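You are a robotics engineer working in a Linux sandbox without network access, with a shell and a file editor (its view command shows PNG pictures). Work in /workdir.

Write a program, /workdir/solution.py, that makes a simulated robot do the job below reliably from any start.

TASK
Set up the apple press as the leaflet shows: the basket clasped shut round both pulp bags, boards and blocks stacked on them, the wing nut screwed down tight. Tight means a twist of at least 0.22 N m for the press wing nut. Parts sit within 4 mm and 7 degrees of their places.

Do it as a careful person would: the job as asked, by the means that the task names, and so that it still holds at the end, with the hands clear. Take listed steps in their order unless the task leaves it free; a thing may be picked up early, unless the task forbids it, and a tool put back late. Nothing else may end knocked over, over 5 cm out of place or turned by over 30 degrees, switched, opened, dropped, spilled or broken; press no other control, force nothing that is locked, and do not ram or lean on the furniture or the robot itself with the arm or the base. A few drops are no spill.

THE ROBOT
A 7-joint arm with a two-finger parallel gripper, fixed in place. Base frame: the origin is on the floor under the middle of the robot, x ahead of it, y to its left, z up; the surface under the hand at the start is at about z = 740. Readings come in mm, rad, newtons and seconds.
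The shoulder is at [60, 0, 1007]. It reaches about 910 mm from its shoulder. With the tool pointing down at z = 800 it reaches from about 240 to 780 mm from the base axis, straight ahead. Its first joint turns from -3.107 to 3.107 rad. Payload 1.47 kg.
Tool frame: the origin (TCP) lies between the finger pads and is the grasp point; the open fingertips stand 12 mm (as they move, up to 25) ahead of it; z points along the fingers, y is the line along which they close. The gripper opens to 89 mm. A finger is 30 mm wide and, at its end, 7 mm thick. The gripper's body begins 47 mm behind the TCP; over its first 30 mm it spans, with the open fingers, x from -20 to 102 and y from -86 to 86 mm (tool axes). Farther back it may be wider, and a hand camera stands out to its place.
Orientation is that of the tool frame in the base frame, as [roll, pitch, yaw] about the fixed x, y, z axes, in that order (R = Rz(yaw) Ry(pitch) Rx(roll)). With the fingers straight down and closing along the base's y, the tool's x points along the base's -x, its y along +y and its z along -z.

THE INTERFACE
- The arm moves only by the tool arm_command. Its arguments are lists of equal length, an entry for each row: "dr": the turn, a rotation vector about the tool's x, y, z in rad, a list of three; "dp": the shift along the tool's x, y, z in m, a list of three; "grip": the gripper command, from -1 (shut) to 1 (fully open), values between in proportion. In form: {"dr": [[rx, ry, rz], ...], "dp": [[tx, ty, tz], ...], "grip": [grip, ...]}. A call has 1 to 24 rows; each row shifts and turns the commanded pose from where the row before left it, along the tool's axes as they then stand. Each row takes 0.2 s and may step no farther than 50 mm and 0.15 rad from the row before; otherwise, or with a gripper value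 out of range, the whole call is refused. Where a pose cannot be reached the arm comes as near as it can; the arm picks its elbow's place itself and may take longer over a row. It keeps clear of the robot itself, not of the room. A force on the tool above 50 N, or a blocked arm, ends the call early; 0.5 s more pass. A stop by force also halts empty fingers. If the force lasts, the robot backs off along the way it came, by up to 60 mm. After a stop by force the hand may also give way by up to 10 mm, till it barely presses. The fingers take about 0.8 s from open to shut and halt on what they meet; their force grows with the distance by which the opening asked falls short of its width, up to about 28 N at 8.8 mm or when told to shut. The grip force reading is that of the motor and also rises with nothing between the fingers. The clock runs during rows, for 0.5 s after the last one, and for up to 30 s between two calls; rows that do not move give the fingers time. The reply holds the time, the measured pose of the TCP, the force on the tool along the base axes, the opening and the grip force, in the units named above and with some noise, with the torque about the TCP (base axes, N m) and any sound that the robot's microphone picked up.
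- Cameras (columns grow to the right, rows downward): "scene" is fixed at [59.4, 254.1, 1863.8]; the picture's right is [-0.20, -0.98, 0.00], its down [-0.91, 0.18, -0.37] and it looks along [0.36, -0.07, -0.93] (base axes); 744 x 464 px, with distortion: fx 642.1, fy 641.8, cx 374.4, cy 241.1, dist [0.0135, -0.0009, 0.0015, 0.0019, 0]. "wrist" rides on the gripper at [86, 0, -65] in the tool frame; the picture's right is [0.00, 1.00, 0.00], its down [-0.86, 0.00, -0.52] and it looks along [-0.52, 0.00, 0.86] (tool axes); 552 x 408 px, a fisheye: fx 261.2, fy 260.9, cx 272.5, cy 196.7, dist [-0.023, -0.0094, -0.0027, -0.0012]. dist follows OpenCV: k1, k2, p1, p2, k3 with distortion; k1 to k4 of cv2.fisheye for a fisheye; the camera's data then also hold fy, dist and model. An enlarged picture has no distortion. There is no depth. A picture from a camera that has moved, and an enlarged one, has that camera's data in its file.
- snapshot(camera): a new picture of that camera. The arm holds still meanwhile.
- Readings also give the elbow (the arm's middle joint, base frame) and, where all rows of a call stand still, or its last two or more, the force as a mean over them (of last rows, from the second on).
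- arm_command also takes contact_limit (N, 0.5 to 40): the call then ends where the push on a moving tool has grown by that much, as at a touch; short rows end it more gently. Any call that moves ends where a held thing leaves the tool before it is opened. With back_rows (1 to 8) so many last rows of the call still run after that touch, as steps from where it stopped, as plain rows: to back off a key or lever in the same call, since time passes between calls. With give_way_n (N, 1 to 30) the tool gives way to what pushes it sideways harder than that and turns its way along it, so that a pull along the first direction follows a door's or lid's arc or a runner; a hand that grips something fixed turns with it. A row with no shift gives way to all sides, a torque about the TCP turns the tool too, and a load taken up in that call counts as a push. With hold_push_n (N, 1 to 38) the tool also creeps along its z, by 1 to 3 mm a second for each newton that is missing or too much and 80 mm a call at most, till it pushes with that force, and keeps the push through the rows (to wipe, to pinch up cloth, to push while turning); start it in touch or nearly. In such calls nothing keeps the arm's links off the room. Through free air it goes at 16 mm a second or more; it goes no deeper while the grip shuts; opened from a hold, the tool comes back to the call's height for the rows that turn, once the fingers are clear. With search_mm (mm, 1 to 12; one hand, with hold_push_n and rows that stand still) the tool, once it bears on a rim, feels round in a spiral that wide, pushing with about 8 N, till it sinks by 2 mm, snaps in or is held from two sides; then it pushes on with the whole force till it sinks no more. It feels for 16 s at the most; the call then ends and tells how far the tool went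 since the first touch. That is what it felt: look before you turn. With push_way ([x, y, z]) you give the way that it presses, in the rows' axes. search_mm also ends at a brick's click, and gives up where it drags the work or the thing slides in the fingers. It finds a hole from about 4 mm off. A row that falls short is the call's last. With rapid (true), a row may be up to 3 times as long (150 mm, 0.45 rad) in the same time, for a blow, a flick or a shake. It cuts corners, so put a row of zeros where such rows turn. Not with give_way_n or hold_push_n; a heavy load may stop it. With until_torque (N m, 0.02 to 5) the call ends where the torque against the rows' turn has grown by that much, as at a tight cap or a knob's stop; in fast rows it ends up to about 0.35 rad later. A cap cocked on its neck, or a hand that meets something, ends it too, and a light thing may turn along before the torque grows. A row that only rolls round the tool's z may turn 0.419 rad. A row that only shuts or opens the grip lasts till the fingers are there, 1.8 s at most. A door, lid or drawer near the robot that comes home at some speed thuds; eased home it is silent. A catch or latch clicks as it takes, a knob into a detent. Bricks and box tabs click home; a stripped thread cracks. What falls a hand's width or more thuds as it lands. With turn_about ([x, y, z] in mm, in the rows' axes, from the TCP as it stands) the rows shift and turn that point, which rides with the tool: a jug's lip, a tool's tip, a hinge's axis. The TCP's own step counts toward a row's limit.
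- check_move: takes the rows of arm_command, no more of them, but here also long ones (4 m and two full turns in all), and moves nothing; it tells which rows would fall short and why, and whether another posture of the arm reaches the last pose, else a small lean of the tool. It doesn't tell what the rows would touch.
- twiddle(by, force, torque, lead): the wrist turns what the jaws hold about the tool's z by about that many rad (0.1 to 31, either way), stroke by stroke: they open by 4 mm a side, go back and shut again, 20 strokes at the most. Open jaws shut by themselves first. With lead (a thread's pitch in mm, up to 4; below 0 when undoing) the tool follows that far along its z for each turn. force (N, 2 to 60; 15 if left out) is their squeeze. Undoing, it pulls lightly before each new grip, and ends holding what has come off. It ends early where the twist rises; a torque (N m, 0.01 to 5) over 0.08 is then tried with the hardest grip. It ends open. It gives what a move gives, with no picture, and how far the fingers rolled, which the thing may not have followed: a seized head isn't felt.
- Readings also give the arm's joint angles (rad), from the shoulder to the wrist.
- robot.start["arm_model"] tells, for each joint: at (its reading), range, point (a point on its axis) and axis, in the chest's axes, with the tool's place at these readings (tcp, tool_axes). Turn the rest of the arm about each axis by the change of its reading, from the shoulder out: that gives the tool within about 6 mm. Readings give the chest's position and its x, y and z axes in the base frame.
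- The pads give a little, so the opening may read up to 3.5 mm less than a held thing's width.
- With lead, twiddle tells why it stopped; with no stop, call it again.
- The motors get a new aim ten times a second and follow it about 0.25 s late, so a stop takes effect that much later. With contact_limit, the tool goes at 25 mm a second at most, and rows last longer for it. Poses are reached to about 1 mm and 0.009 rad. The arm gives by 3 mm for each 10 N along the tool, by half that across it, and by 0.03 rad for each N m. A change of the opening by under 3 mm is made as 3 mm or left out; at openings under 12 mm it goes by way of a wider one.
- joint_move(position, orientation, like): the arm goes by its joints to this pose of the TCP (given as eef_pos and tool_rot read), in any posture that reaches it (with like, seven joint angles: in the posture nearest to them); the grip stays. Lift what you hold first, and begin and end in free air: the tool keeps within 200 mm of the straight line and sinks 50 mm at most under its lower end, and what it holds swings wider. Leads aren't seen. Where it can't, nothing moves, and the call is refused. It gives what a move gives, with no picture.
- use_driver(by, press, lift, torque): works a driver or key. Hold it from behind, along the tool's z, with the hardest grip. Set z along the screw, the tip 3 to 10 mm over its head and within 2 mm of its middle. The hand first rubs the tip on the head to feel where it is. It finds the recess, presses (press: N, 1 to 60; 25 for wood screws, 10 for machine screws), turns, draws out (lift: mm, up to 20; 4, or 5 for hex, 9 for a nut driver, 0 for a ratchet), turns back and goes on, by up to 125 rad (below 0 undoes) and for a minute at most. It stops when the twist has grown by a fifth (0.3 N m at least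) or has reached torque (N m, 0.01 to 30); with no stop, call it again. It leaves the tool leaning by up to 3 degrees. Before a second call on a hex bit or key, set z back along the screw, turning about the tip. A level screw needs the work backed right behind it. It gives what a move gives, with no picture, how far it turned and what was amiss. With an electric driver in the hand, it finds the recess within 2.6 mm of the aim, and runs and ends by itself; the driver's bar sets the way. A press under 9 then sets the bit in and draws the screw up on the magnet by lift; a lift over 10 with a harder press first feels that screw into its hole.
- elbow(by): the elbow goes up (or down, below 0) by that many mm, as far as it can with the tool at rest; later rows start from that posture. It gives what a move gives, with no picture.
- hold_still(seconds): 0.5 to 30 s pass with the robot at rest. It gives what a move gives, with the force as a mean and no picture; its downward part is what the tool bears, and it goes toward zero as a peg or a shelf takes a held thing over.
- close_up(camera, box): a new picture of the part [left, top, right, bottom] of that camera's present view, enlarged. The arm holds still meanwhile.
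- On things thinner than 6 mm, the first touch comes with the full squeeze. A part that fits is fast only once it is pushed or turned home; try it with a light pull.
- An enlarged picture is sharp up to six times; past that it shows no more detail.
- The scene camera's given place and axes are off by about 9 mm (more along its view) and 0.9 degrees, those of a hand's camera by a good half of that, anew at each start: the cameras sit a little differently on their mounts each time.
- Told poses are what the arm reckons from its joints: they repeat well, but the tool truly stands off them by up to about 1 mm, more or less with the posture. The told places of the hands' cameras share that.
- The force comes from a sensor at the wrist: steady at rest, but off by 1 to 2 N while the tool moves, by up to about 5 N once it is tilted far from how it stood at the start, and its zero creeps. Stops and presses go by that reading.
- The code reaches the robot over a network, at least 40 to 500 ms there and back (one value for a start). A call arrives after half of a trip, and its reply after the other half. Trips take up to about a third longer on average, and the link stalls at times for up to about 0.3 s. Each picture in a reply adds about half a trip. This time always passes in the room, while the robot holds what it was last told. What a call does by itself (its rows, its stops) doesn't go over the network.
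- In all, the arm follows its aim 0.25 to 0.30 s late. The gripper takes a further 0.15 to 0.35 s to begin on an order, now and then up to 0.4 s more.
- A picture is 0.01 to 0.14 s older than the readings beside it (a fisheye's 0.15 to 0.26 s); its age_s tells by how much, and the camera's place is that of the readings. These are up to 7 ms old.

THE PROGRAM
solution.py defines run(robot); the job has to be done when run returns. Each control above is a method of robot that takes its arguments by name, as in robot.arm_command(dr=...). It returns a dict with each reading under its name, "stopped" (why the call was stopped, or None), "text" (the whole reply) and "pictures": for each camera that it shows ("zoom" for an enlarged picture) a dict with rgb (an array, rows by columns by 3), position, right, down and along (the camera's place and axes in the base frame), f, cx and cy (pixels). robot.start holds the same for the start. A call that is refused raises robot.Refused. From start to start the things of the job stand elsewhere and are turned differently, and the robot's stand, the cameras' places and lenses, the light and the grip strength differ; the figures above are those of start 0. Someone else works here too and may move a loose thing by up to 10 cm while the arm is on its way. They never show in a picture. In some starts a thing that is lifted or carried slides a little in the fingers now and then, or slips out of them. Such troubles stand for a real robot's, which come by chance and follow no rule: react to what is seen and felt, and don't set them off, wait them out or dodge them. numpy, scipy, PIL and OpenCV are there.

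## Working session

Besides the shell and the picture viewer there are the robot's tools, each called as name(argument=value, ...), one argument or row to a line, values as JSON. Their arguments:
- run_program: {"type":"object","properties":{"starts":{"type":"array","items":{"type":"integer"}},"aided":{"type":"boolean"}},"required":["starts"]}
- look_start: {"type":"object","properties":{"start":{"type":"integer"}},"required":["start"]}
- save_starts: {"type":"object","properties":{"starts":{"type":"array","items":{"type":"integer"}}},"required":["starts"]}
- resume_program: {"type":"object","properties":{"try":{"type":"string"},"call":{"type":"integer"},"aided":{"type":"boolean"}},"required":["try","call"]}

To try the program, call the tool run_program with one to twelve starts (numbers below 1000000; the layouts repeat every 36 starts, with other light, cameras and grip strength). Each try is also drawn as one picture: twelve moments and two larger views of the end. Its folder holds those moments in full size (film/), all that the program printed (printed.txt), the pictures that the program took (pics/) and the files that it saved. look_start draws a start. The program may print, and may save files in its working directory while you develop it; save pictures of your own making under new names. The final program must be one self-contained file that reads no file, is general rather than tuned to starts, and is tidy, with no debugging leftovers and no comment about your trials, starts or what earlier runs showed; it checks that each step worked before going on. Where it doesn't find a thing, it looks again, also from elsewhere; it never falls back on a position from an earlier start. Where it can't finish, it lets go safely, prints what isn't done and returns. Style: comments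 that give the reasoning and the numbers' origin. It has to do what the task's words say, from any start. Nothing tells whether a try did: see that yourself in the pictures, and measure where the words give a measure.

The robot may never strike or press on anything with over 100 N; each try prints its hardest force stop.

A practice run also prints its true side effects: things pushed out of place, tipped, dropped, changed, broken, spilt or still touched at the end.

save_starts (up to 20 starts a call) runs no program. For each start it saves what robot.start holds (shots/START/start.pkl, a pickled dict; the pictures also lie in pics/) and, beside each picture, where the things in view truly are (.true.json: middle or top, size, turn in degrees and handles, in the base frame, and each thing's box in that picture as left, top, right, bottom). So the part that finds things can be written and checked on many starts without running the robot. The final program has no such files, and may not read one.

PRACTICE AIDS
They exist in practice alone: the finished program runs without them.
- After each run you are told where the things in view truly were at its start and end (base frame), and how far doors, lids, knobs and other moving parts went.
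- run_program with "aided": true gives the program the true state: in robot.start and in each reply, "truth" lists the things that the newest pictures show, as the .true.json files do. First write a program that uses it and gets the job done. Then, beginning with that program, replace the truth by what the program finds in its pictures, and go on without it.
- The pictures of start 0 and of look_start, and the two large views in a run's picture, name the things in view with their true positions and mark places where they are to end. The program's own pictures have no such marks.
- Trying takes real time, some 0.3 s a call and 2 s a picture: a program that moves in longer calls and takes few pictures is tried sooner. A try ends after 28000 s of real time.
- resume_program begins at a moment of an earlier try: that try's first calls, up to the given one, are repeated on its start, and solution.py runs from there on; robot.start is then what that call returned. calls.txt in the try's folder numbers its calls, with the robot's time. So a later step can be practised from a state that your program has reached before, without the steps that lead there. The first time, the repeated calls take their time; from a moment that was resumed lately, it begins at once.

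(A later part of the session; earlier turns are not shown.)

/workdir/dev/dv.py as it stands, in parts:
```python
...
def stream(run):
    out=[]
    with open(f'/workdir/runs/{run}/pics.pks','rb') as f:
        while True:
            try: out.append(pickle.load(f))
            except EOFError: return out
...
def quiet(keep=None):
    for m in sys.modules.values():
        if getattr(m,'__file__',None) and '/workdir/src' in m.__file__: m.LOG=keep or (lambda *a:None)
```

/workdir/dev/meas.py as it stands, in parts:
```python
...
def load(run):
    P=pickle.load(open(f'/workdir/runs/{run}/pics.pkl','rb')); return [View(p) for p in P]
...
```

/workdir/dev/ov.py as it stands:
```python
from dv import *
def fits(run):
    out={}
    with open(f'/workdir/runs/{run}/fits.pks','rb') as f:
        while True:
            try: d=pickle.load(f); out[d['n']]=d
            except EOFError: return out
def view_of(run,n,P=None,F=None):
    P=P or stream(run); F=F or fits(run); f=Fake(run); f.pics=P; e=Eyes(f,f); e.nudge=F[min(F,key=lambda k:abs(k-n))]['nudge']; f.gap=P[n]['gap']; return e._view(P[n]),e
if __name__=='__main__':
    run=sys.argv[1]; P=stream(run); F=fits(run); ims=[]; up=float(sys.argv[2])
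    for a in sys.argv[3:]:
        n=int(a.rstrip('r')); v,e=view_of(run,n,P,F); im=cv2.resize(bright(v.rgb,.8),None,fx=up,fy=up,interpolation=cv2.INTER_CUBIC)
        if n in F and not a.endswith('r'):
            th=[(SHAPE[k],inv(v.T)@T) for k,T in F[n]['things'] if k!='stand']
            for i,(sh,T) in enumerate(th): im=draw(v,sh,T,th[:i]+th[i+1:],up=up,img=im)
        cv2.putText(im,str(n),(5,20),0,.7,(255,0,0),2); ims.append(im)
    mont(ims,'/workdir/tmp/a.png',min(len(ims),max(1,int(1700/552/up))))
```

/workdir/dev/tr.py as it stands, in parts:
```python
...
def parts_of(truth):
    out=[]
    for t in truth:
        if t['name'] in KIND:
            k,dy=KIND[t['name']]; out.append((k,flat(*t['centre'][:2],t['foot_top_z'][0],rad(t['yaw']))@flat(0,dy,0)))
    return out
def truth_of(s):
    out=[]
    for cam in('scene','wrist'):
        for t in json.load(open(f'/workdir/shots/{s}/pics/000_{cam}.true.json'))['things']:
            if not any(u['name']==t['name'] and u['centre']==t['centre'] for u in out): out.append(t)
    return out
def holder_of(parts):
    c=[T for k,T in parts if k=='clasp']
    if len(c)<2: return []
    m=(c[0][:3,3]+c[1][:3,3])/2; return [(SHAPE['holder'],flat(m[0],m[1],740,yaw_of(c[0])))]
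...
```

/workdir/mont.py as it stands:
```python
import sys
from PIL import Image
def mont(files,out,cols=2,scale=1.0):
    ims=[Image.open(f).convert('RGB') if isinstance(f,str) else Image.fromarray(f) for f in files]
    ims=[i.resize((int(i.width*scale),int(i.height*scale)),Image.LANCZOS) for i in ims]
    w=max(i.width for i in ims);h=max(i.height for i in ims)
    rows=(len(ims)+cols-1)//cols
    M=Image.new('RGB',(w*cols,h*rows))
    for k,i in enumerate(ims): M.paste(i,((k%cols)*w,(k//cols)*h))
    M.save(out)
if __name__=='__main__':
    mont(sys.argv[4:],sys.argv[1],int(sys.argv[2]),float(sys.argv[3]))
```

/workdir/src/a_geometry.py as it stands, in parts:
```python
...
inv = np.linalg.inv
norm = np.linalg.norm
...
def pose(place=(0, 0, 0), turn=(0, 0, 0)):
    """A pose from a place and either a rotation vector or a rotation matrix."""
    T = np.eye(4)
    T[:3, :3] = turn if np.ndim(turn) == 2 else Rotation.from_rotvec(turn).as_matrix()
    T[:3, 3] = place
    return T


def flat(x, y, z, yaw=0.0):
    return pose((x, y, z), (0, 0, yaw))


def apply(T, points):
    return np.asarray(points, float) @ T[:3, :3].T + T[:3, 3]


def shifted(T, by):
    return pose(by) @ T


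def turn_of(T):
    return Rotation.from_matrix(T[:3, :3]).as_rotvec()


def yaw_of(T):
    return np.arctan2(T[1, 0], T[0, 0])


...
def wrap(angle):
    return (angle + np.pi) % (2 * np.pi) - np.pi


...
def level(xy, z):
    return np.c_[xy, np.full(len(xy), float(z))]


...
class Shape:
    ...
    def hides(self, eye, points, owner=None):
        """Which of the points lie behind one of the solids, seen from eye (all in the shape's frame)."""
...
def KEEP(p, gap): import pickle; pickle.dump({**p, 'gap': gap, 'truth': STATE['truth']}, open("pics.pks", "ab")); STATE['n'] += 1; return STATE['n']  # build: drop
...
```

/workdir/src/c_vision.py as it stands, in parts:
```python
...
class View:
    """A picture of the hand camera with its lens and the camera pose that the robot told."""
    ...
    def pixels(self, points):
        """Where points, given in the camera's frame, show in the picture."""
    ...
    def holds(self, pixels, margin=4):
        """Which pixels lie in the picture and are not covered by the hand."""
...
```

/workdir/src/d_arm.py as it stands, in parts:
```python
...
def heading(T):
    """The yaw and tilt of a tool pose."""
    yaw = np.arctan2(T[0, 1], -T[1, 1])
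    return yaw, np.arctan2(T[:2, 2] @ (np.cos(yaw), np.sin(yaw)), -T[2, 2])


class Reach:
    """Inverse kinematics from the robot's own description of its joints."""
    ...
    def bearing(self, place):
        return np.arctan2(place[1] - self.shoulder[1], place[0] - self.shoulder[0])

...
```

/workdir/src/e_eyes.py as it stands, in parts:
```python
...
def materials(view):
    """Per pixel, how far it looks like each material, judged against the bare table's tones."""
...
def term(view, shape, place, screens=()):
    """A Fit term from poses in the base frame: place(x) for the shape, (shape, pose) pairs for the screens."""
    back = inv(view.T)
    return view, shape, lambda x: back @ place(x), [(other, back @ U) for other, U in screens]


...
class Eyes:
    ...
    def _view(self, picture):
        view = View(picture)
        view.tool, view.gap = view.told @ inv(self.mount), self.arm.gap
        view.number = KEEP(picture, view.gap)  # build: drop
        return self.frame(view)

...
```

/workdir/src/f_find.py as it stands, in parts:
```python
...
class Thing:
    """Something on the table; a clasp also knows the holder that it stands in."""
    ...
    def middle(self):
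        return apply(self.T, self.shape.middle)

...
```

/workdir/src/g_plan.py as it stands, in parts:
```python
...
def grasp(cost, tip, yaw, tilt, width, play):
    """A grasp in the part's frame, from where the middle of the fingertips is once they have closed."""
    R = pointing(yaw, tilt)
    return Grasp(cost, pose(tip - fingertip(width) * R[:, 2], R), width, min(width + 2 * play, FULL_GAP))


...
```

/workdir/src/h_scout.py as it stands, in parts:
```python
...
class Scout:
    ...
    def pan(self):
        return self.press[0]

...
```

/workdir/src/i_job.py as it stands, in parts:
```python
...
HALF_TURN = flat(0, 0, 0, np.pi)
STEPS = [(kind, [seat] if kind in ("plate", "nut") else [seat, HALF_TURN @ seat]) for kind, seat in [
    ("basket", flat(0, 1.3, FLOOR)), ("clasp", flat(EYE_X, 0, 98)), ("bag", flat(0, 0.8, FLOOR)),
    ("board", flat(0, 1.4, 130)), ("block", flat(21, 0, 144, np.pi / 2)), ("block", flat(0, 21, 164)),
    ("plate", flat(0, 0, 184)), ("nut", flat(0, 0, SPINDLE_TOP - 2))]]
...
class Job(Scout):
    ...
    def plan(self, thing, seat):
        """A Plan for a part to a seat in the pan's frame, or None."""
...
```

```bash
cd /workdir/dev; export OMP_NUM_THREADS=1 OPENBLAS_NUM_THREADS=1; sed -n '60,80p' dv.py; cat > t7.py <<'E'
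from ov import *
run=sys.argv[1]; P=stream(run); F=fits(run)
for n in range(int(sys.argv[2]),int(sys.argv[3])):
    if n not in F: continue
    k,T=F[n]['things'][-1]
    name=dict(block='press block',bag='apple pulp bag',board='half-moon board',basket='basket half').get(k)
    m=apply(T,dict(basket=(0,31,47),bag=(0,30,44),board=(0,30.5,7)).get(k,SHAPE[k].middle))
    if not name or norm(m[:2]-(560,0))>60: continue
    u=min([u for u in P[n]['truth'] if u['name']==name],key=lambda u:norm(m-u['centre']))
    v,e=view_of(run,n,P,F)
    print(n,k,'est',m.round(1),'true',u['centre'],u['yaw'],u['tilt'],'tcp',v.tool[:3,3].round(1),'true-tcp',(u['centre']-v.tool[:3,3]).round(1),np.degrees(heading(v.tool)).round(1))
E
python t7.py 019_start2 45 110
```

```text
    out=[]
    with open(f'/workdir/runs/{run}/pics.pks','rb') as f:
        while True:
            try: out.append(pickle.load(f))
            except EOFError: return out
class Fake:
    """replays pictures in order"""
    def __init__(s,run):
        s.pics=stream(run); s.k=1; st=int(run.split('start')[1]); s.start=pickle.load(open(f'/workdir/shots/{st%36}/start.pkl','rb')); s.start['pictures']['wrist']=s.pics[0]
        s.reach=Reach(s.start); s.T=pose(s.start['eef_pos'],Rotation.from_euler('xyz',s.start['tool_rot']).as_matrix()); s.gap=88.7
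    def jaws(s,g): s.gap=s.pics[s.k]['gap']; return s.gap
    def snapshot(s,**k): s.gap=s.pics[s.k]['gap']; s.k+=1; p=s.pics[s.k-1]; return {'pictures':{'wrist':p,'zoom':p}}
    close_up=snapshot
def eyes_of(run):
    f=Fake(run); e=Eyes(f,f); e.calibrate_on_fingers(); return e
def quiet(keep=None):
    for m in sys.modules.values():
        if getattr(m,'__file__',None) and '/workdir/src' in m.__file__: m.LOG=keep or (lambda *a:None)
52 bag est [589.8  -3.3 929.3] true [591.0, -3.0, 930.0] -91.0 2 tcp [589.8 -31.6 983.9] true-tcp [  1.2  28.6 -53.9] [89.4  5.4]
53 bag est [590.1  -2.2 930.8] true [591.0, -2.0, 931.0] -91.0 2 tcp [590.2 -30.6 985.3] true-tcp [  0.8  28.6 -54.3] [89.3  5.4]
54 bag est [587.9  -2.9 826.6] true [589.0, -3.0, 826.0] -87.0 0 tcp [588.6 -30.  933.3] true-tcp [   0.4   27.  -107.3] [89.5  5.6]
59 bag est [529.5  -3.  931.1] true [529.0, -3.0, 931.0] 91.0 1 tcp [529.3 -33.3 984.6] true-tcp [ -0.3  30.3 -53.6] [90.3  6.7]
60 bag est [529.5  -2.9 930.3] true [529.0, -3.0, 931.0] 91.0 1 tcp [529.3 -33.2 983.8] true-tcp [ -0.3  30.2 -52.8] [90.3  6.7]
61 bag est [529.5  -3.  930.4] true [529.0, -3.0, 931.0] 90.0 1 tcp [529.3 -33.3 983.9] true-tcp [ -0.3  30.3 -52.9] [90.3  6.7]
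62 bag est [531.3  -2.9 828.8] true [532.0, -4.0, 826.0] 90.0 0 tcp [527.9 -33.9 931.6] true-tcp [   4.1   29.9 -105.6] [90.   6.8]
67 board est [527.5  -3.4 895.3] true [528.0, -1.0, 896.0] 90.0 1 tcp [528.3  23.5 917.6] true-tcp [ -0.3 -24.5 -21.6] [89.3 -8.7]
68 board est [527.9  -3.  877.3] true [528.0, -2.0, 877.0] 92.0 0 tcp [528.5  23.1 934.4] true-tcp [ -0.5 -25.1 -57.4] [89.3 -8.9]
78 board est [590.6  -1.4 895.5] true [591.0, -2.0, 896.0] -91.0 1 tcp [589.8 -32.2 917.5] true-tcp [  1.2  30.2 -21.5] [89.   8.4]
79 board est [590.3  -2.1 877.2] true [591.0, -2.0, 877.0] -91.0 0 tcp [589.3 -32.5 931.9] true-tcp [  1.7  30.5 -54.9] [88.5  9. ]
84 block est [556.5  19.8 905.4] true [558.0, 21.0, 907.0] 180.0 1 tcp [518.1  19.8 927.8] true-tcp [ 39.9   1.2 -20.8] [-0.1 13.9]
85 block est [556.4  19.3 892.7] true [558.0, 20.0, 894.0] 180.0 0 tcp [518.1  19.2 945.1] true-tcp [ 39.9   0.8 -51.1] [-0.1 14.1]
90 block est [555.9 -24.6 905.8] true [558.0, -24.0, 907.0] 0.0 1 tcp [527.8 -24.8 930.3] true-tcp [ 30.2   0.8 -23.3] [ 0.5 -1. ]
91 block est [555.9 -24.6 906. ] true [558.0, -24.0, 907.0] 0.0 1 tcp [527.8 -24.8 930.4] true-tcp [ 30.2   0.8 -23.4] [ 0.5 -1. ]
92 block est [555.9 -24.6 905.9] true [558.0, -24.0, 907.0] 0.0 1 tcp [527.8 -24.8 930.4] true-tcp [ 30.2   0.8 -23.4] [ 0.5 -1. ]
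93 block est [558.8 -24.2 894.4] true [558.0, -23.0, 894.0] 0.0 0 tcp [528.1 -24.1 949.7] true-tcp [ 29.9   1.1 -55.7] [ 0.  -0.6]
98 block est [537.6  -3.2 927.2] true [538.0, -1.0, 928.0] 90.0 1 tcp [537.6 -31.  950.6] true-tcp [  0.4  30.  -22.6] [89.6 -0.5]
99 block est [538.   -3.6 926.7] true [538.0, -2.0, 928.0] 90.0 1 tcp [537.8 -31.1 950.4] true-tcp [  0.2  29.1 -22.4] [89.3 -1.1]
100 block est [538.   -3.6 926.7] true [538.0, -2.0, 928.0] 90.0 1 tcp [537.8 -31.1 950.4] true-tcp [  0.2  29.1 -22.4] [89.3 -1.1]
101 block est [537.6  -2.9 913.1] true [538.0, -1.0, 914.0] 89.0 0 tcp [537.5 -30.6 967.4] true-tcp [  0.5  29.6 -53.4] [89.3 -1.3]
105 block est [618.2   0.1 931.1] true [619.0, -4.0, 934.0] -90.0 0 tcp [617.9 -28.  955.7] true-tcp [  1.1  24.  -21.7] [-90.4   0.1]
106 block est [578.1  -1.5 926.1] true [579.0, -4.0, 927.0] -90.0 1 tcp [578.3 -28.4 949.2] true-tcp [  0.7  24.4 -22.2] [-89.9   0.1]
107 block est [578.   -1.9 912.7] true [579.0, -4.0, 914.0] -90.0 0 tcp [578.2 -28.7 965.3] true-tcp [  0.8  24.7 -51.3] [-90.4  -1.3]
```

```bash
cd /workdir/dev; export OMP_NUM_THREADS=1 OPENBLAS_NUM_THREADS=1; head -c 600 ../runs/019_start2/calls.txt; cat > t8.py <<'E'
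from ov import *
import re
run=sys.argv[1]; P=stream(run); F=fits(run)
st=pickle.load(open('/workdir/shots/2/start.pkl','rb')); print(st['eef_pos'],st['tool_rot'],{k:v for k,v in st['pictures']['wrist'].items() if k!='rgb'})
print({k:v for k,v in P[84].items() if k not in('rgb','truth')})
last=None
for l in open(f'/workdir/runs/{run}/log.txt'):
    m=re.match(r'\s+[\d.]+ \[([^\]]*)\] F',l)
    if m: last=np.array(m.group(1).split(),float)
    m=re.match(r'\s+#(\d+) err',l)
    if m and int(m.group(1))%4==0:
        v=View(P[int(m.group(1))]); R=v.told[:3,:3]
        tool=v.told@inv(pose((86,0,-65),np.array([[0,1,0],[-.8572,0,-.515],[-.515,0,.8572]]).T))
        print(m.group(1),'zoom' if v.fisheye is None else 'fish',last,'tcp in cam',apply(inv(v.told),last).round(1),np.degrees(heading(tool)).round())
E
python t8.py 019_start2
```

```text
1 2.1 s arm_command
2 2.3 s close_up
3 4.3 s arm_command
4 4.4 s close_up
5 6.4 s arm_command
6 6.5 s close_up
7 14.2 s joint_move
8 20.2 s arm_command
9 20.4 s snapshot
10 25.3 s arm_command
11 25.4 s snapshot
12 30.2 s arm_command
13 30.4 s snapshot
14 35.2 s arm_command
15 35.4 s snapshot
16 40.0 s arm_command
17 40.1 s snapshot
18 45.0 s arm_command
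19 45.1 s snapshot
20 50.0 s arm_command
21 50.1 s snapshot
22 54.8 s arm_command
23 54.9 s snapshot
24 59.9 s arm_command
25 60.0 s snapshot
26 74.5 s arm_command
27 78.0 s arm_command
28 78.1 s close_up
29 82.7 s arm_command
30 82.8 s close_u[469.4, 237.8, 1076.2] [3.141, 0.002, 3.14] {'position': array([ 382.2,  237.4, 1140.9]), 'right': array([ 0.,  1., -0.]), 'down': array([ 0.9, -0. ,  0.5]), 'along': array([ 0.5, -0. , -0.9]), 'f': 261.2, 'cx': 272.5, 'cy': 196.7, 'fy': 260.9, 'dist': array([-0., -0., -0., -0.]), 'model': 'fisheye', 'age_s': 0.217}
{'position': array([ 587. ,   18.9, 1011.7]), 'right': array([-0., -1., -0.]), 'down': array([-1. , -0. ,  0.3]), 'along': array([-0.3,  0. , -1. ]), 'f': 426.9, 'cx': 286.6, 'cy': 330.5, 'age_s': 0.215, 'gap': 23.9}
20 zoom [459.7  -6.7 909.4] tcp in cam [  0.5  39.7 100.3] [89. 15.]
24 fish [ 613.1  185.5 1001.5] tcp in cam [ -0.7  40.7 100.2] [-57.  15.]
28 zoom [617.    6.3 903.3] tcp in cam [ -0.5  41.  100.5] [-89.  14.]
36 zoom [559.5  77.9 934.7] tcp in cam [ -0.3  40.9 100.2] [-91.  13.]
40 zoom [ 559.4 -114.9  945.5] tcp in cam [  0.7  39.9 100.3] [89.  8.]
44 zoom [585.7 362.5 867.3] tcp in cam [ -0.1  39.5 100.1] [68.  8.]
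48 fish [631.6 357.8 995.8] tcp in cam [  0.5  39.3 100.4] [73.  8.]
52 zoom [589.7 -30.3 983.8] tcp in cam [  0.4  39.9 100. ] [89.  5.]
56 zoom [491.3 386.7 867.1] tcp in cam [  0.2  39.5 100.2] [79.  8.]
60 zoom [529.3 -31.9 983.6] tcp in cam [  0.5  39.9 100.2] [90.  7.]
64 zoom [404.2 187.5 798.6] tcp in cam [  0.1  39.4 100. ] [45. -8.]
68 zoom [528.3  24.8 933.5] tcp in cam [  0.4  39.2 100.1] [89. -9.]
80 fish [ 592.3 -145.4  999.7] tcp in cam [ -0.5  39.8 100.3] [ 9. 15.]
84 zoom [519.4  21.1 927.5] tcp in cam [ -0.7  39.8 100.4] [-0. 14.]
92 zoom [529.4 -23.8 930.1] tcp in cam [-0.4 39.6 99.9] [ 1. -1.]
100 zoom [537.6 -29.6 950.3] tcp in cam [ 0.3 39.8 99.8] [89. -1.]
108 fish [ 527.  -226.1  998.7] tcp in cam [-0.8 39.8 99.9] [ 2. -0.]
112 zoom [558.7  -1.7 996.5] tcp in cam [ 0.6 39.4 99.9] [90. -1.]
```

```bash
cd /workdir/dev; export OMP_NUM_THREADS=1 OPENBLAS_NUM_THREADS=1; cat > t9.py <<'E'
from dv import *
np.set_printoptions(precision=2)
for s in range(0,24,2):
    st=pickle.load(open(f'/workdir/shots/{s}/start.pkl','rb')); T=pose(st['eef_pos'],Rotation.from_euler('xyz',st['tool_rot']).as_matrix()); p=st['pictures']['wrist']; M=inv(T)@View(p).told
    print(s,M[:3,3],np.degrees(turn_of(M)),p['f'],p['cx'],p['cy'],np.array(st['arm_model']['tcp'])+st['chest position']-st['eef_pos'])
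E
python t9.py; grep -h "wrist" ../runs/019_start2/pics/000_wrist.json | head -3; cat ../runs/019_start2/pics/002_zoom.json | tr -d '\n ' | head -c 700
```

```text
0 [ 86.6   -0.74 -65.  ] [-24.34 -24.42  87.53] 261.2 272.5 196.7 [-0.   0.   0.1]
2 [ 87.07  -0.5  -64.87] [-24.26 -24.4   87.55] 261.2 272.5 196.7 [-0.2  0.2  0. ]
4 [ 86.5    0.69 -65.2 ] [-24.37 -24.5   87.55] 261.2 272.5 196.7 [0.  0.3 0.2]
6 [ 86.07   0.45 -65.17] [-24.32 -24.35  87.71] 261.2 272.5 196.7 [0.  0.  0.4]
8 [ 86.77   0.65 -65.07] [-24.44 -24.39  87.64] 261.2 272.5 196.7 [0.  0.2 0.1]
10 [ 86.7   -0.54 -64.9 ] [-24.41 -24.37  87.5 ] 261.2 272.5 196.7 [-0.1  0.5 -0.1]
12 [ 87.1   -0.49 -65.1 ] [-24.36 -24.4   87.65] 261.2 272.5 196.7 [-0.1 -0.2 -0.1]
14 [ 86.33  -0.76 -65.33] [-24.51 -24.36  87.53] 261.2 272.5 196.7 [ 0.2 -0.   0.1]
16 [ 86.6    0.86 -64.9 ] [-24.44 -24.34  87.48] 261.2 272.5 196.7 [-0.3  0.4  0. ]
18 [ 86.5   0.6 -65. ] [-24.44 -24.42  87.58] 261.2 272.5 196.7 [0.1 0.  0. ]
20 [ 86.43   0.46 -65.03] [-24.47 -24.34  87.49] 261.2 272.5 196.7 [ 0.2 -0.2  0.1]
22 [ 86.17  -0.58 -64.67] [-24.43 -24.29  87.56] 261.2 272.5 196.7 [-0.2 -0.2  0. ]
{"position":[382.2,237.5,1140.9],"right":[0.0007,1.0,-0.0011],"down":[0.8556,-0.0,0.5177],"along":[0.5177,-0.0012,-0.8556],"f":755.0,"cx":271.8,"cy":-50.2,"age_s":0.224}
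```

```bash
cd /workdir/dev; export OMP_NUM_THREADS=1 OPENBLAS_NUM_THREADS=1; python ov.py 019_start2 1 106 106r 107 62 62r 100
```

```text
(no output)
```

View /workdir/tmp/a.png

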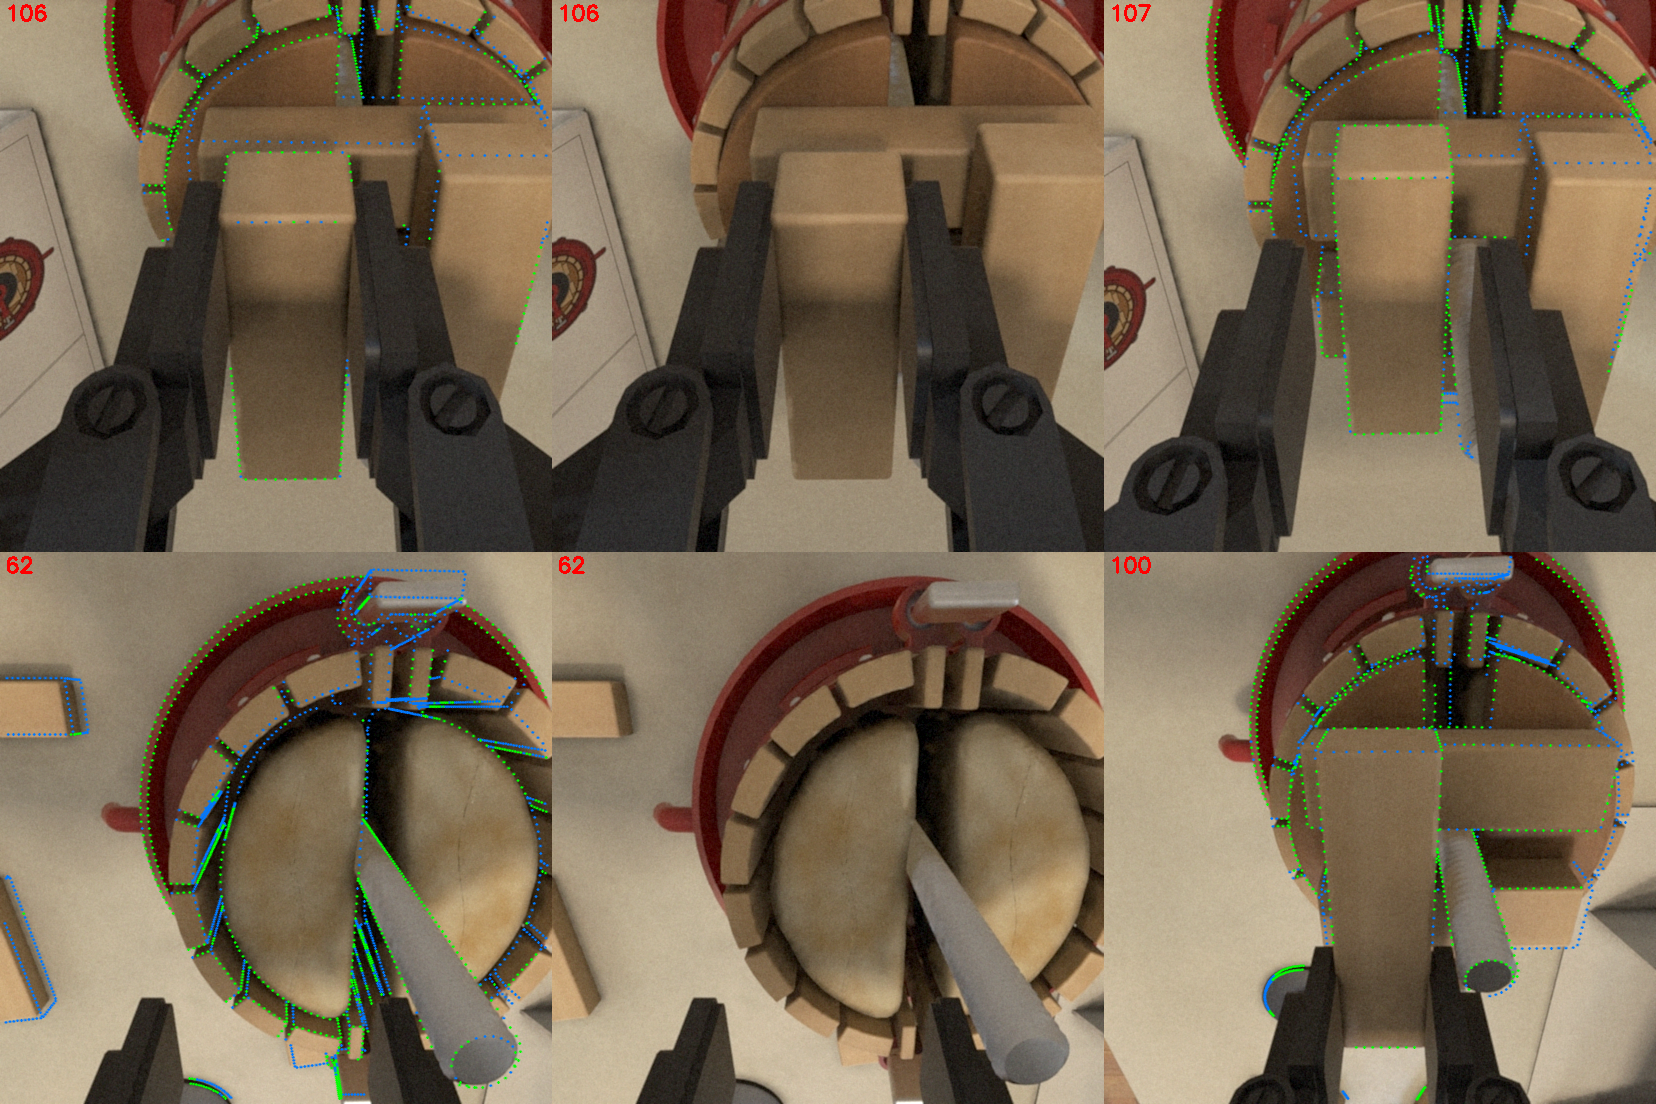

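```bash
cd /workdir
awk '/== nut/{c++} c>=1' runs/019_start2/log.txt | awk '/lowered/{p=1} p' | sed -E 's/ +/ /g; s/q3,7//' | cut -c1-135 | (head -22; echo ...; tail -42)
```

```text
 lowered -0.9 drop 0.0 True
 943.8 [559.6 -0. 981.1] F [4.7 2.7 2. ] T [-9. -7. -1.] gap 30.4  [ 1.6 -0.7] 
turn -0.73 0.019999999999999997 242.0912011105138
 946.8 [559.5 0.2 980.7] F [1.9 3.2 1.9] T [ 7. -19. 1.] gap 30.4  [1.5 0.1] 
turn 0.08 0.04 241.69120111051382
 949.9 [559.7 0.5 980.2] F [4.3 3.5 0.6] T [ 2. -14. 2.] gap 30.4  [1.3 0.9] 
turn 0.88 0.05 241.19120111051382
 952.9 [560.1 0.5 980. ] F [3.7 3.1 2.5] T [-13. -19. 1.] gap 30.4  [1.1 1.7] 
turn 1.74 0.04 240.99120111051377
 956.0 [560.4 0.2 979.7] F [3.5 3.2 2. ] T [ 4. -8. 2.] gap 30.4  [0.9 2.7] 
turn 2.66 0.05 240.69120111051382
 957.0 [560.3 0.1 979.6] F [4.7 3.2 2.2] T [-10. -8. 2.] gap 30.4  [0.9 2.8] 
turn 2.81 0.05 240.5912011105138
 959.5 [560.3 0.1 979.6] F [-0.1 1.1 -0.4] T [-15. -4. -2.] gap 45.2  [0.9 2.8] 
 960.6 [ 558.5 -1. 1003.9] F [-0.2 1. 0.1] T [-14. -5. -3.] gap 45.2  [0.9 2.8] 
 962.8 [ 558.8 -0.8 1003.7] F [-0.1 1.3 0. ] T [-16. -3. -3.] gap 45.2  [ 1.2 -0.3] 
 964.5 [559. -1.1 979.4] F [-0.2 1. -0.1] T [-13. -5. -2.] gap 45.2  [ 1.2 -0.2] 
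 966.1 [558.8 -0.2 979.4] F [-1.1 2.1 0.2] T [-11. -4. 1.] gap 30.4  [ 1.2 -0.2] 
 969.2 [558.8 0.7 979.3] F [-2. 2.1 3.4] T [-7. -2. 1.] gap 30.4  [1. 0.7] 
turn 0.67 0.0 240.29120111051373
 972.2 [559.9 1.1 979.3] F [-3. 2.5 5.4] T [-8. 3. 1.] gap 30.4  [0.9 1.6] 
turn 1.59 0.0 240.29120111051373
...
 1149.9 [560.4 10.9 966.9] F [1.7 4.2 3. ] T [-14. 1. 3.] gap 30.4  [-0.1 1.6] 
turn 1.6 -0.020000000000000004 227.89120111051375
 1153.0 [568.9 5.8 966.6] F [3.6 3.2 2.1] T [-10. -10. -2.] gap 30.4  [-0.1 2.6] 
turn 2.56 -0.07 227.5912011105138
 1154.6 [570.3 2.4 966.6] F [0.9 2.6 3.8] T [-2. -9. -6.] gap 30.4  [-0.1 2.9] 
turn 2.88 -0.11 227.5912011105138
 1156.7 [570.3 2.4 966.6] F [-0.4 1.3 -0. ] T [-15. -8. -3.] gap 45.2  [-0.1 2.9] 
 1157.7 [568.1 2.1 988.2] F [-0.4 0.7 -0.1] T [-8. -6. -3.] gap 45.2  [-0.1 2.9] 
 1159.9 [568.7 1.8 988.2] F [-0.3 1.1 -0.1] T [-13. -4. -2.] gap 45.2  [ 0. -0.2] 
 1162.0 [549.1 -3.3 966.7] F [-0.2 0.8 -0.1] T [-10. -3. -2.] gap 45.2  [-0. -0.2] 
 1163.6 [549.1 -3.1 966.8] F [-0.2 1. -0. ] T [-1. -3. 2.] gap 31.2  [-0. -0.2] 
 1166.7 [551.3 7.4 966.1] F [-0.6 1.7 2.9] T [-17. 3. 2.] gap 31.2  [-0. 0.7] 
turn 0.71 0.0 227.0912011105138
 1170.9 [559.9 10.7 965.6] F [-0.5 0.7 0.2] T [-12. -17. -8.] gap 31.2  [-0.1 1.6] stopped in row 12: the torque grew by the amount ask
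turn 1.58 -0.1 226.5912011105138
 1172.4 [560.3 10.6 965.5] F [0.7 0.8 0.2] T [-16. -9. 8.] gap 31.2  [-0.1 1.6] 
slow 1.609 0.06 226.49120111051377
 1173.8 [560.9 10.7 965.5] F [1.2 1. 0.1] T [-13. 11. 13.] gap 31.2  [-0.1 1.6] 
slow 1.649 0.11 226.49120111051377
 1175.2 [561.3 10.7 965.5] F [1. 0.9 0.1] T [-14. -19. 3.] gap 31.2  [-0.1 1.7] 
slow 1.691 0.01 226.49120111051377
 1176.7 [561.6 10.7 965.5] F [0.8 0.8 0.1] T [-5. 10. 12.] gap 31.2  [-0.1 1.7] 
slow 1.733 0.1 226.49120111051377
 1178.1 [562. 10.6 965.4] F [0.8 0.7 0.3] T [-19. -27. 12.] gap 31.2  [-0.1 1.8] 
slow 1.772 0.1 226.39120111051375
 1179.6 [562.4 10.5 965.6] F [1.1 0.7 0.2] T [-18. -22. 17.] gap 31.2  [-0.1 1.8] 
slow 1.808 0.15 226.5912011105138
 1181.2 [562.8 10.4 965.6] F [0.9 0.5 0.2] T [-21. -25. 21.] gap 31.2  [-0.1 1.8] 
slow 1.845 0.19 226.5912011105138
 1182.6 [563.2 10.3 965.5] F [0.7 0.5 0.2] T [-13. -5. 25.] gap 31.2  [-0.1 1.9] 
slow 1.888 0.23 226.49120111051377
 1184.1 [563.5 10.2 965.5] F [1.1 0.4 0.1] T [ 0. 6. 12.] gap 31.2  [-0.1 1.9] 
slow 1.923 0.1 226.49120111051377
 1185.5 [564.1 10.1 965.5] F [1. 0.1 0.1] T [-7. -4. 13.] gap 31.2  [-0.1 2. ] 
slow 1.963 0.11 226.49120111051377
 1187.0 [564.6 10.2 965.5] F [ 1.4 0.5 -0.1] T [-4. 2. 20.] gap 31.2  [-0.1 2. ] 
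slow 2.004 0.18 226.49120111051377
 1188.4 [565.2 10.5 965.4] F [1.9 0.9 0.1] T [ 0. 6. 24.] gap 31.5  [-0.1 2. ] 
slow 2.046 0.22 226.39120111051375
 1190.1 [564.7 10.2 965.8] F [0.5 1.3 0.1] T [-8. -4. -2.] gap 37.2  [-0.1 2.1] 
 1191.7 [564.4 10.2 995.9] F [-0.4 0.9 0. ] T [-12. -7. -3.] gap 37.2  [-0.1 2.1] 
 #119 err nut [-0.1 -0.6 11.3] y54.5 lean 0.1/0 pan [-0.6 -0.5 -0.7] y-0.1 lean 0.0/0
```

```bash
cd /workdir; export OMP_NUM_THREADS=1 OPENBLAS_NUM_THREADS=1; grep -c "gap 45" runs/019_start2/log.txt; awk '/== nut/{c++} c>=1' runs/019_start2/log.txt | grep "^turn" | awk '{if ($2<p) n++; p=$2} END{print n" regrips"}'
python - <<'E'
import re
p='/workdir/src/e_eyes.py'; s=open(p).read()
s=s.replace('''        view.tool, view.gap = view.told @ inv(self.mount), self.arm.gap
''','''        # The told places of camera and TCP differ by about 1 mm, and it is the TCP's that moves go by.
        view.tool, view.gap = pose(self.arm.T[:3, 3], (view.told @ inv(self.mount))[:3, :3]), self.arm.gap
        view.told = view.tool @ self.mount
''').replace("view.number = KEEP(picture, view.gap)","view.number = KEEP({**picture, 'arm': self.arm.T}, view.gap)")
open(p,'w').write(s)
p='/workdir/dev/ov.py'; s=open(p).read()
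s=s.replace("f.gap=P[n]['gap']; return","f.gap=P[n]['gap']; f.T=P[n].get('arm',View(P[n]).told@inv(e.mount)); return")
open(p,'w').write(s)
p='/workdir/dev/dv.py'; s=open(p).read()
s=s.replace("s.gap=88.7\n","s.gap=88.7; s.T=s.pics[0].get('arm',s.T); s.mount=inv(s.T)@View(s.pics[0]).told\n").replace("p=s.pics[s.k-1]; return","p=s.pics[s.k-1]; s.T=p.get('arm',View(p).told@inv(s.mount)); return")
open(p,'w').write(s)
E
cd dev; cat > t10.py <<'E'
from ov import *
quiet()
rng=np.random.default_rng(0)
for run in sys.argv[1:]:
    P=stream(run); F=fits(run); out=[]
    for n in sorted(F):
        if P[n].get('model')!='fisheye' or n%2 and run.endswith('0'): continue
        v,e=view_of(run,n,P,F); th=F[n]['things']; pan=[T for k,T in th if k=='pan'][0]
        press=[(SHAPE[k],T) for k,T in th if k!='pan' and norm(T[:2,3]-pan[:2,3])<85]; rest=[(SHAPE[k],T) for k,T in th if norm(T[:2,3]-pan[:2,3])>=85]
        res=[]
        for d in (0,20,40,70):
            a=rng.uniform(0,7); by=np.array([np.cos(a),np.sin(a),0])*d
            f=Fit([term(v,SHAPE['pan'],lambda x:shifted(pan,by+x[:3]),rest+[(s,shifted(T,by)) for s,T in press])],[1.5,1.5,1],5); res.append(f.support)
            if d==0: c=f.count
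        out.append(f"{n} n{c:.0f} "+'/'.join(f'{r*100:.0f}' for r in res))
    print(run,' | '.join(out))
E
python t10.py 019_start2 019_start0
```

```text
50
12 regrips
019_start2 17 n320 52/15/7/4 | 24 n381 41/13/7/5 | 30 n0 0/0/3/4 | 37 n0 0/0/0/0 | 43 n7 85/0/19/16 | 48 n88 44/24/39/0 | 55 n0 0/0/0/0 | 63 n259 38/22/28/5 | 69 n188 39/21/14/9 | 74 n194 42/18/12/8 | 80 n291 40/21/6/16 | 86 n229 34/14/6/6 | 94 n274 38/21/15/6 | 102 n43 50/22/21/8 | 108 n259 43/13/18/7 | 114 n36 50/32/59/18 | 119 n231 60/8/11/7
019_start0 42 n40 55/14/15/2 | 52 n40 51/12/6/1 | 62 n37 57/17/3/2 | 72 n37 55/10/5/0 | 82 n37 55/26/23/1 | 92 n36 57/26/4/3
```

```bash
cd /workdir; export OMP_NUM_THREADS=1 OPENBLAS_NUM_THREADS=1; cd dev; cat > t10.py <<'E'
from ov import *
quiet()
rng=np.random.default_rng(0)
def red(v,pan,scr):
    ring=np.concatenate([level(arc(r,n=60)[1:],z) for r,z in ((89.5,57),(91,50),(83,43),(76,43))]); out=np.concatenate([level(arc(r,n=60)[1:],z) for r,z in((100,57),)])
    res=[]
    for pts in (ring,):
        pts=apply(pan,pts); px=v.pixels(apply(inv(v.T),pts)); ok=v.holds(px)
        for s,T in scr: ok[ok]=~s.hides(apply(inv(T),v.T[:3,3]),apply(inv(T),pts[ok]))
        c,r=np.rint(px[ok]).astype(int).T; res+=[v.materials[r,c,IRON].mean() if ok.any() else 0,ok.sum()]
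    return res
for run in sys.argv[1:]:
    P=stream(run); F=fits(run); out=[]
    for n in sorted(F):
        if P[n].get('model')!='fisheye' or n%2 and run.endswith('0'): continue
        v,e=view_of(run,n,P,F); th=F[n]['things']; pan=[T for k,T in th if k=='pan'][0]
        press=[(SHAPE[k],T) for k,T in th if k!='pan' and norm(T[:2,3]-pan[:2,3])<85]; rest=[(SHAPE[k],T) for k,T in th if norm(T[:2,3]-pan[:2,3])>=85]
        res=[]
        for d in (0,20,40,70):
            a=rng.uniform(0,7); by=np.array([np.cos(a),np.sin(a),0])*d
            r,c0=red(v,shifted(pan,by),rest+[(s,shifted(T,by)) for s,T in press]); res.append(r)
            if d==0: c=c0
        out.append(f"{n} n{c:.0f} "+'/'.join(f'{r*100:.0f}' for r in res))
    print(run,' | '.join(out))
E
python t10.py 019_start2 019_start0
```

```text
019_start2 17 n178 65/35/33/37 | 24 n181 40/29/26/35 | 30 n0 0/0/0/0 | 37 n0 0/0/0/0 | 43 n0 0/0/23/0 | 48 n68 99/59/85/0 | 55 n0 0/0/0/0 | 63 n158 70/60/60/23 | 69 n166 72/67/36/16 | 74 n162 70/44/34/23 | 80 n146 71/78/27/6 | 86 n68 79/21/6/4 | 94 n143 77/83/37/20 | 102 n69 85/38/3/35 | 108 n154 77/33/43/20 | 114 n39 100/97/94/9 | 119 n120 89/30/15/15
019_start0 42 n50 64/39/45/0 | 52 n49 67/36/1/0 | 62 n49 71/43/0/0 | 72 n46 65/10/9/0 | 82 n47 64/98/100/0 | 92 n48 68/100/0/0
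```

```bash
cd /workdir/dev; export OMP_NUM_THREADS=1 OPENBLAS_NUM_THREADS=1; cat > t11.py <<'E'
from tr import *
np.set_printoptions(precision=0,suppress=True)
for s in range(24):
    st=pickle.load(open(f'/workdir/shots/{s}/start.pkl','rb')); R=Reach(st); out=[]
    for k,T in parts_of(truth_of(s)):
        m=apply(T,SHAPE[k].middle); r=norm(m[:2]-R.shoulder[:2])
        if r>660 or r<270: out.append(f"{k} r{r:.0f} b{np.degrees(R.bearing(m)):.0f} axis{np.degrees(wrap(2*(yaw_of(T)-R.bearing(m))))/2:.0f}")
    print(s,R.shoulder,'; '.join(out))
E
python t11.py
```

```text
0 [  60.   -0. 1007.] bag r728 b45 axis-66; board r667 b58 axis-72
1 [  60.   -0. 1007.] bag r832 b82 axis-31; basket r740 b75 axis65; bag r662 b93 axis-35; block r688 b13 axis-71
2 [  60.    0. 1007.] bag r665 b36 axis32
3 [  60.   -0. 1007.] bag r715 b40 axis8; board r267 b9 axis-87
4 [  60.    0. 1007.] 
5 [  60.    0. 1007.] clasp r672 b22 axis-84; basket r685 b72 axis45; clasp r680 b18 axis-80; block r786 b9 axis-8
6 [  60.    0. 1007.] bag r733 b75 axis-18; basket r702 b62 axis-85; clasp r685 b10 axis-22; board r675 b93 axis-34; block r751 b14 axis-43
7 [  60.    0. 1007.] clasp r673 b-44 axis-12; bag r661 b32 axis13; clasp r722 b-45 axis-11; block r242 b-0 axis51
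8 [  60.    0. 1007.] bag r753 b61 axis-51; basket r665 b31 axis54; bag r774 b50 axis-71
9 [  60.   -0. 1007.] bag r720 b41 axis8
10 [  60.    0. 1007.] bag r731 b42 axis-22; bag r684 b50 axis37
11 [  60.    0. 1007.] basket r729 b78 axis48; bag r794 b94 axis52; board r671 b98 axis83; block r701 b21 axis-77
12 [  60.   -0. 1007.] 
13 [  60.   -0. 1007.] bag r729 b44 axis48; clasp r674 b-35 axis-64
14 [  60.   -0. 1007.] bag r679 b44 axis68; block r706 b-36 axis-63
15 [  60.    0. 1007.] bag r770 b84 axis2; basket r684 b73 axis73; block r728 b7 axis87
16 [  60.    0. 1007.] 
17 [  60.    0. 1007.] bag r709 b42 axis-5; block r688 b-34 axis-61
18 [  60.   -0. 1007.] bag r795 b46 axis49; bag r727 b51 axis86; board r672 b61 axis54; block r258 b6 axis-82
19 [  60.   -0. 1007.] bag r775 b46 axis-46; bag r713 b57 axis-69; nut r676 b-39 axis-22
20 [  60.   -0. 1007.] clasp r661 b19 axis-44; bag r778 b83 axis33; basket r673 b69 axis56; clasp r698 b16 axis-41; bag r679 b92 axis53; board r719 b103 axis29
21 [  60.    0. 1007.] clasp r727 b13 axis-64; bag r722 b76 axis75; basket r667 b64 axis82; clasp r751 b9 axis-60; board r675 b96 axis-59
22 [  60.    0. 1007.] clasp r673 b14 axis-25; bag r766 b87 axis45; clasp r719 b12 axis-23
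23 [  60.   -0. 1007.] block r662 b-28 axis-62; block r727 b-47 axis82
```

```bash
cd /workdir/dev; export OMP_NUM_THREADS=1 OPENBLAS_NUM_THREADS=1; cat > fj.py <<'E'
from tr import *
import i_job; from i_job import *
import time
for m in list(sys.modules.values()):
    if getattr(m,'__file__',None) and '/workdir/src' in m.__file__: m.LOG=lambda *a:None
def fake_job(s):
    """a Job with the true layout, no robot"""
    st=pickle.load(open(f'/workdir/shots/{s}/start.pkl','rb')); tr=truth_of(s); parts=parts_of(tr)
    j=Job.__new__(Job); j.reach=Reach(st); j.table=740.; j.hold=None
    j.press=[Thing(k,T) for k,T in parts if k=='pan']; j.loose=[Thing(k,T) for k,T in parts if k!='pan']+[Thing('holder',T) for _,T in holder_of(parts)]
    j.stands=[Thing('stand',flat(*t['centre'][:2],740,rad(t['yaw']))@flat(0,-97,0)) for t in tr if t['name']=='leaflet']
    g=np.indices((400,560)).reshape(2,-1).T*CELL+(0,-700); j.ground=(np.array([0,-700.]),None,((g[:,0]>300)&(g[:,0]<900)).reshape(400,560))
    return j
E
cat > t12.py <<'E'
from fj import *
for s in map(int,sys.argv[1:]):
    j=fake_job(s); out=[]
    if not j.press: print(s,'no pan'); continue
    for kind,seats in STEPS:
        for seat in seats:
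            c=[t for t in j.loose if t.kind==kind]
            if c:
                t=min(c,key=lambda t:norm(t.middle-j.pan.middle)); r=norm(t.middle[:2]-(60,0))
                if r>680 or r<280:
                    t0=time.time(); p=j.plan(t,seat) or j.plan(t,HALF_TURN@seat)
                    out.append(f"{kind} r{r:.0f} "+(f"c{p.cost:.1f} t{np.degrees(heading(t.T@p.grasp.T)[1]):.0f}" if p else 'NONE'))
                j.loose.remove(t)
            j.press.append(Thing(kind,j.pan.T@seat))
    print(s,'; '.join(out),flush=True)
E
(python t12.py 0 1 3 5 6 7 8 9 10 11 > ../tmp/o1 2>&1 & python t12.py 13 14 15 17 18 19 20 21 22 23 > ../tmp/o2 2>&1; wait); cat ../tmp/o1 ../tmp/o2
```

```text
0 bag r727 c3.0 t22; nut r274 NONE
1 basket r740 c0.9 t22; bag r832 c4.0 t38; block r688 c1.3 t-0
3 bag r715 c2.5 t8; board r267 c1.4 t15
5 basket r685 c0.1 t15; block r786 c1.9 t22
6 basket r702 c0.8 t30; clasp r685 c0.0 t8; bag r734 c2.5 t8; block r751 c1.7 t15
7 clasp r722 c0.1 t15; block r242 c1.2 t-8
8 basket r278 c0.4 t-15; bag r775 NONE; bag r753 c2.8 t22
9 bag r720 c2.5 t8; nut r278 NONE
10 bag r731 c2.5 t8; bag r684 c2.5 t8
11 basket r729 c0.4 t15; bag r794 c4.6 t45; block r701 c1.9 t22
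13 bag r729 c2.8 t22
14 block r706 c1.1 t8
15 basket r684 c0.4 t15; bag r770 c2.8 t22; block r728 NONE
17 bag r710 c2.5 t8; block r688 c1.3 t0
18 bag r727 NONE; bag r795 c5.3 t30; block r258 c1.7 t15
19 bag r775 c3.2 t30; bag r713 c2.8 t22
20 clasp r698 c0.0 t8; bag r778 c2.8 t22; board r719 c0.9 t8
21 clasp r727 c0.6 t22; clasp r751 c1.8 t22; bag r722 c3.8 t22
22 clasp r719 c0.1 t8; bag r766 c3.1 t22
23 block r727 NONE
```

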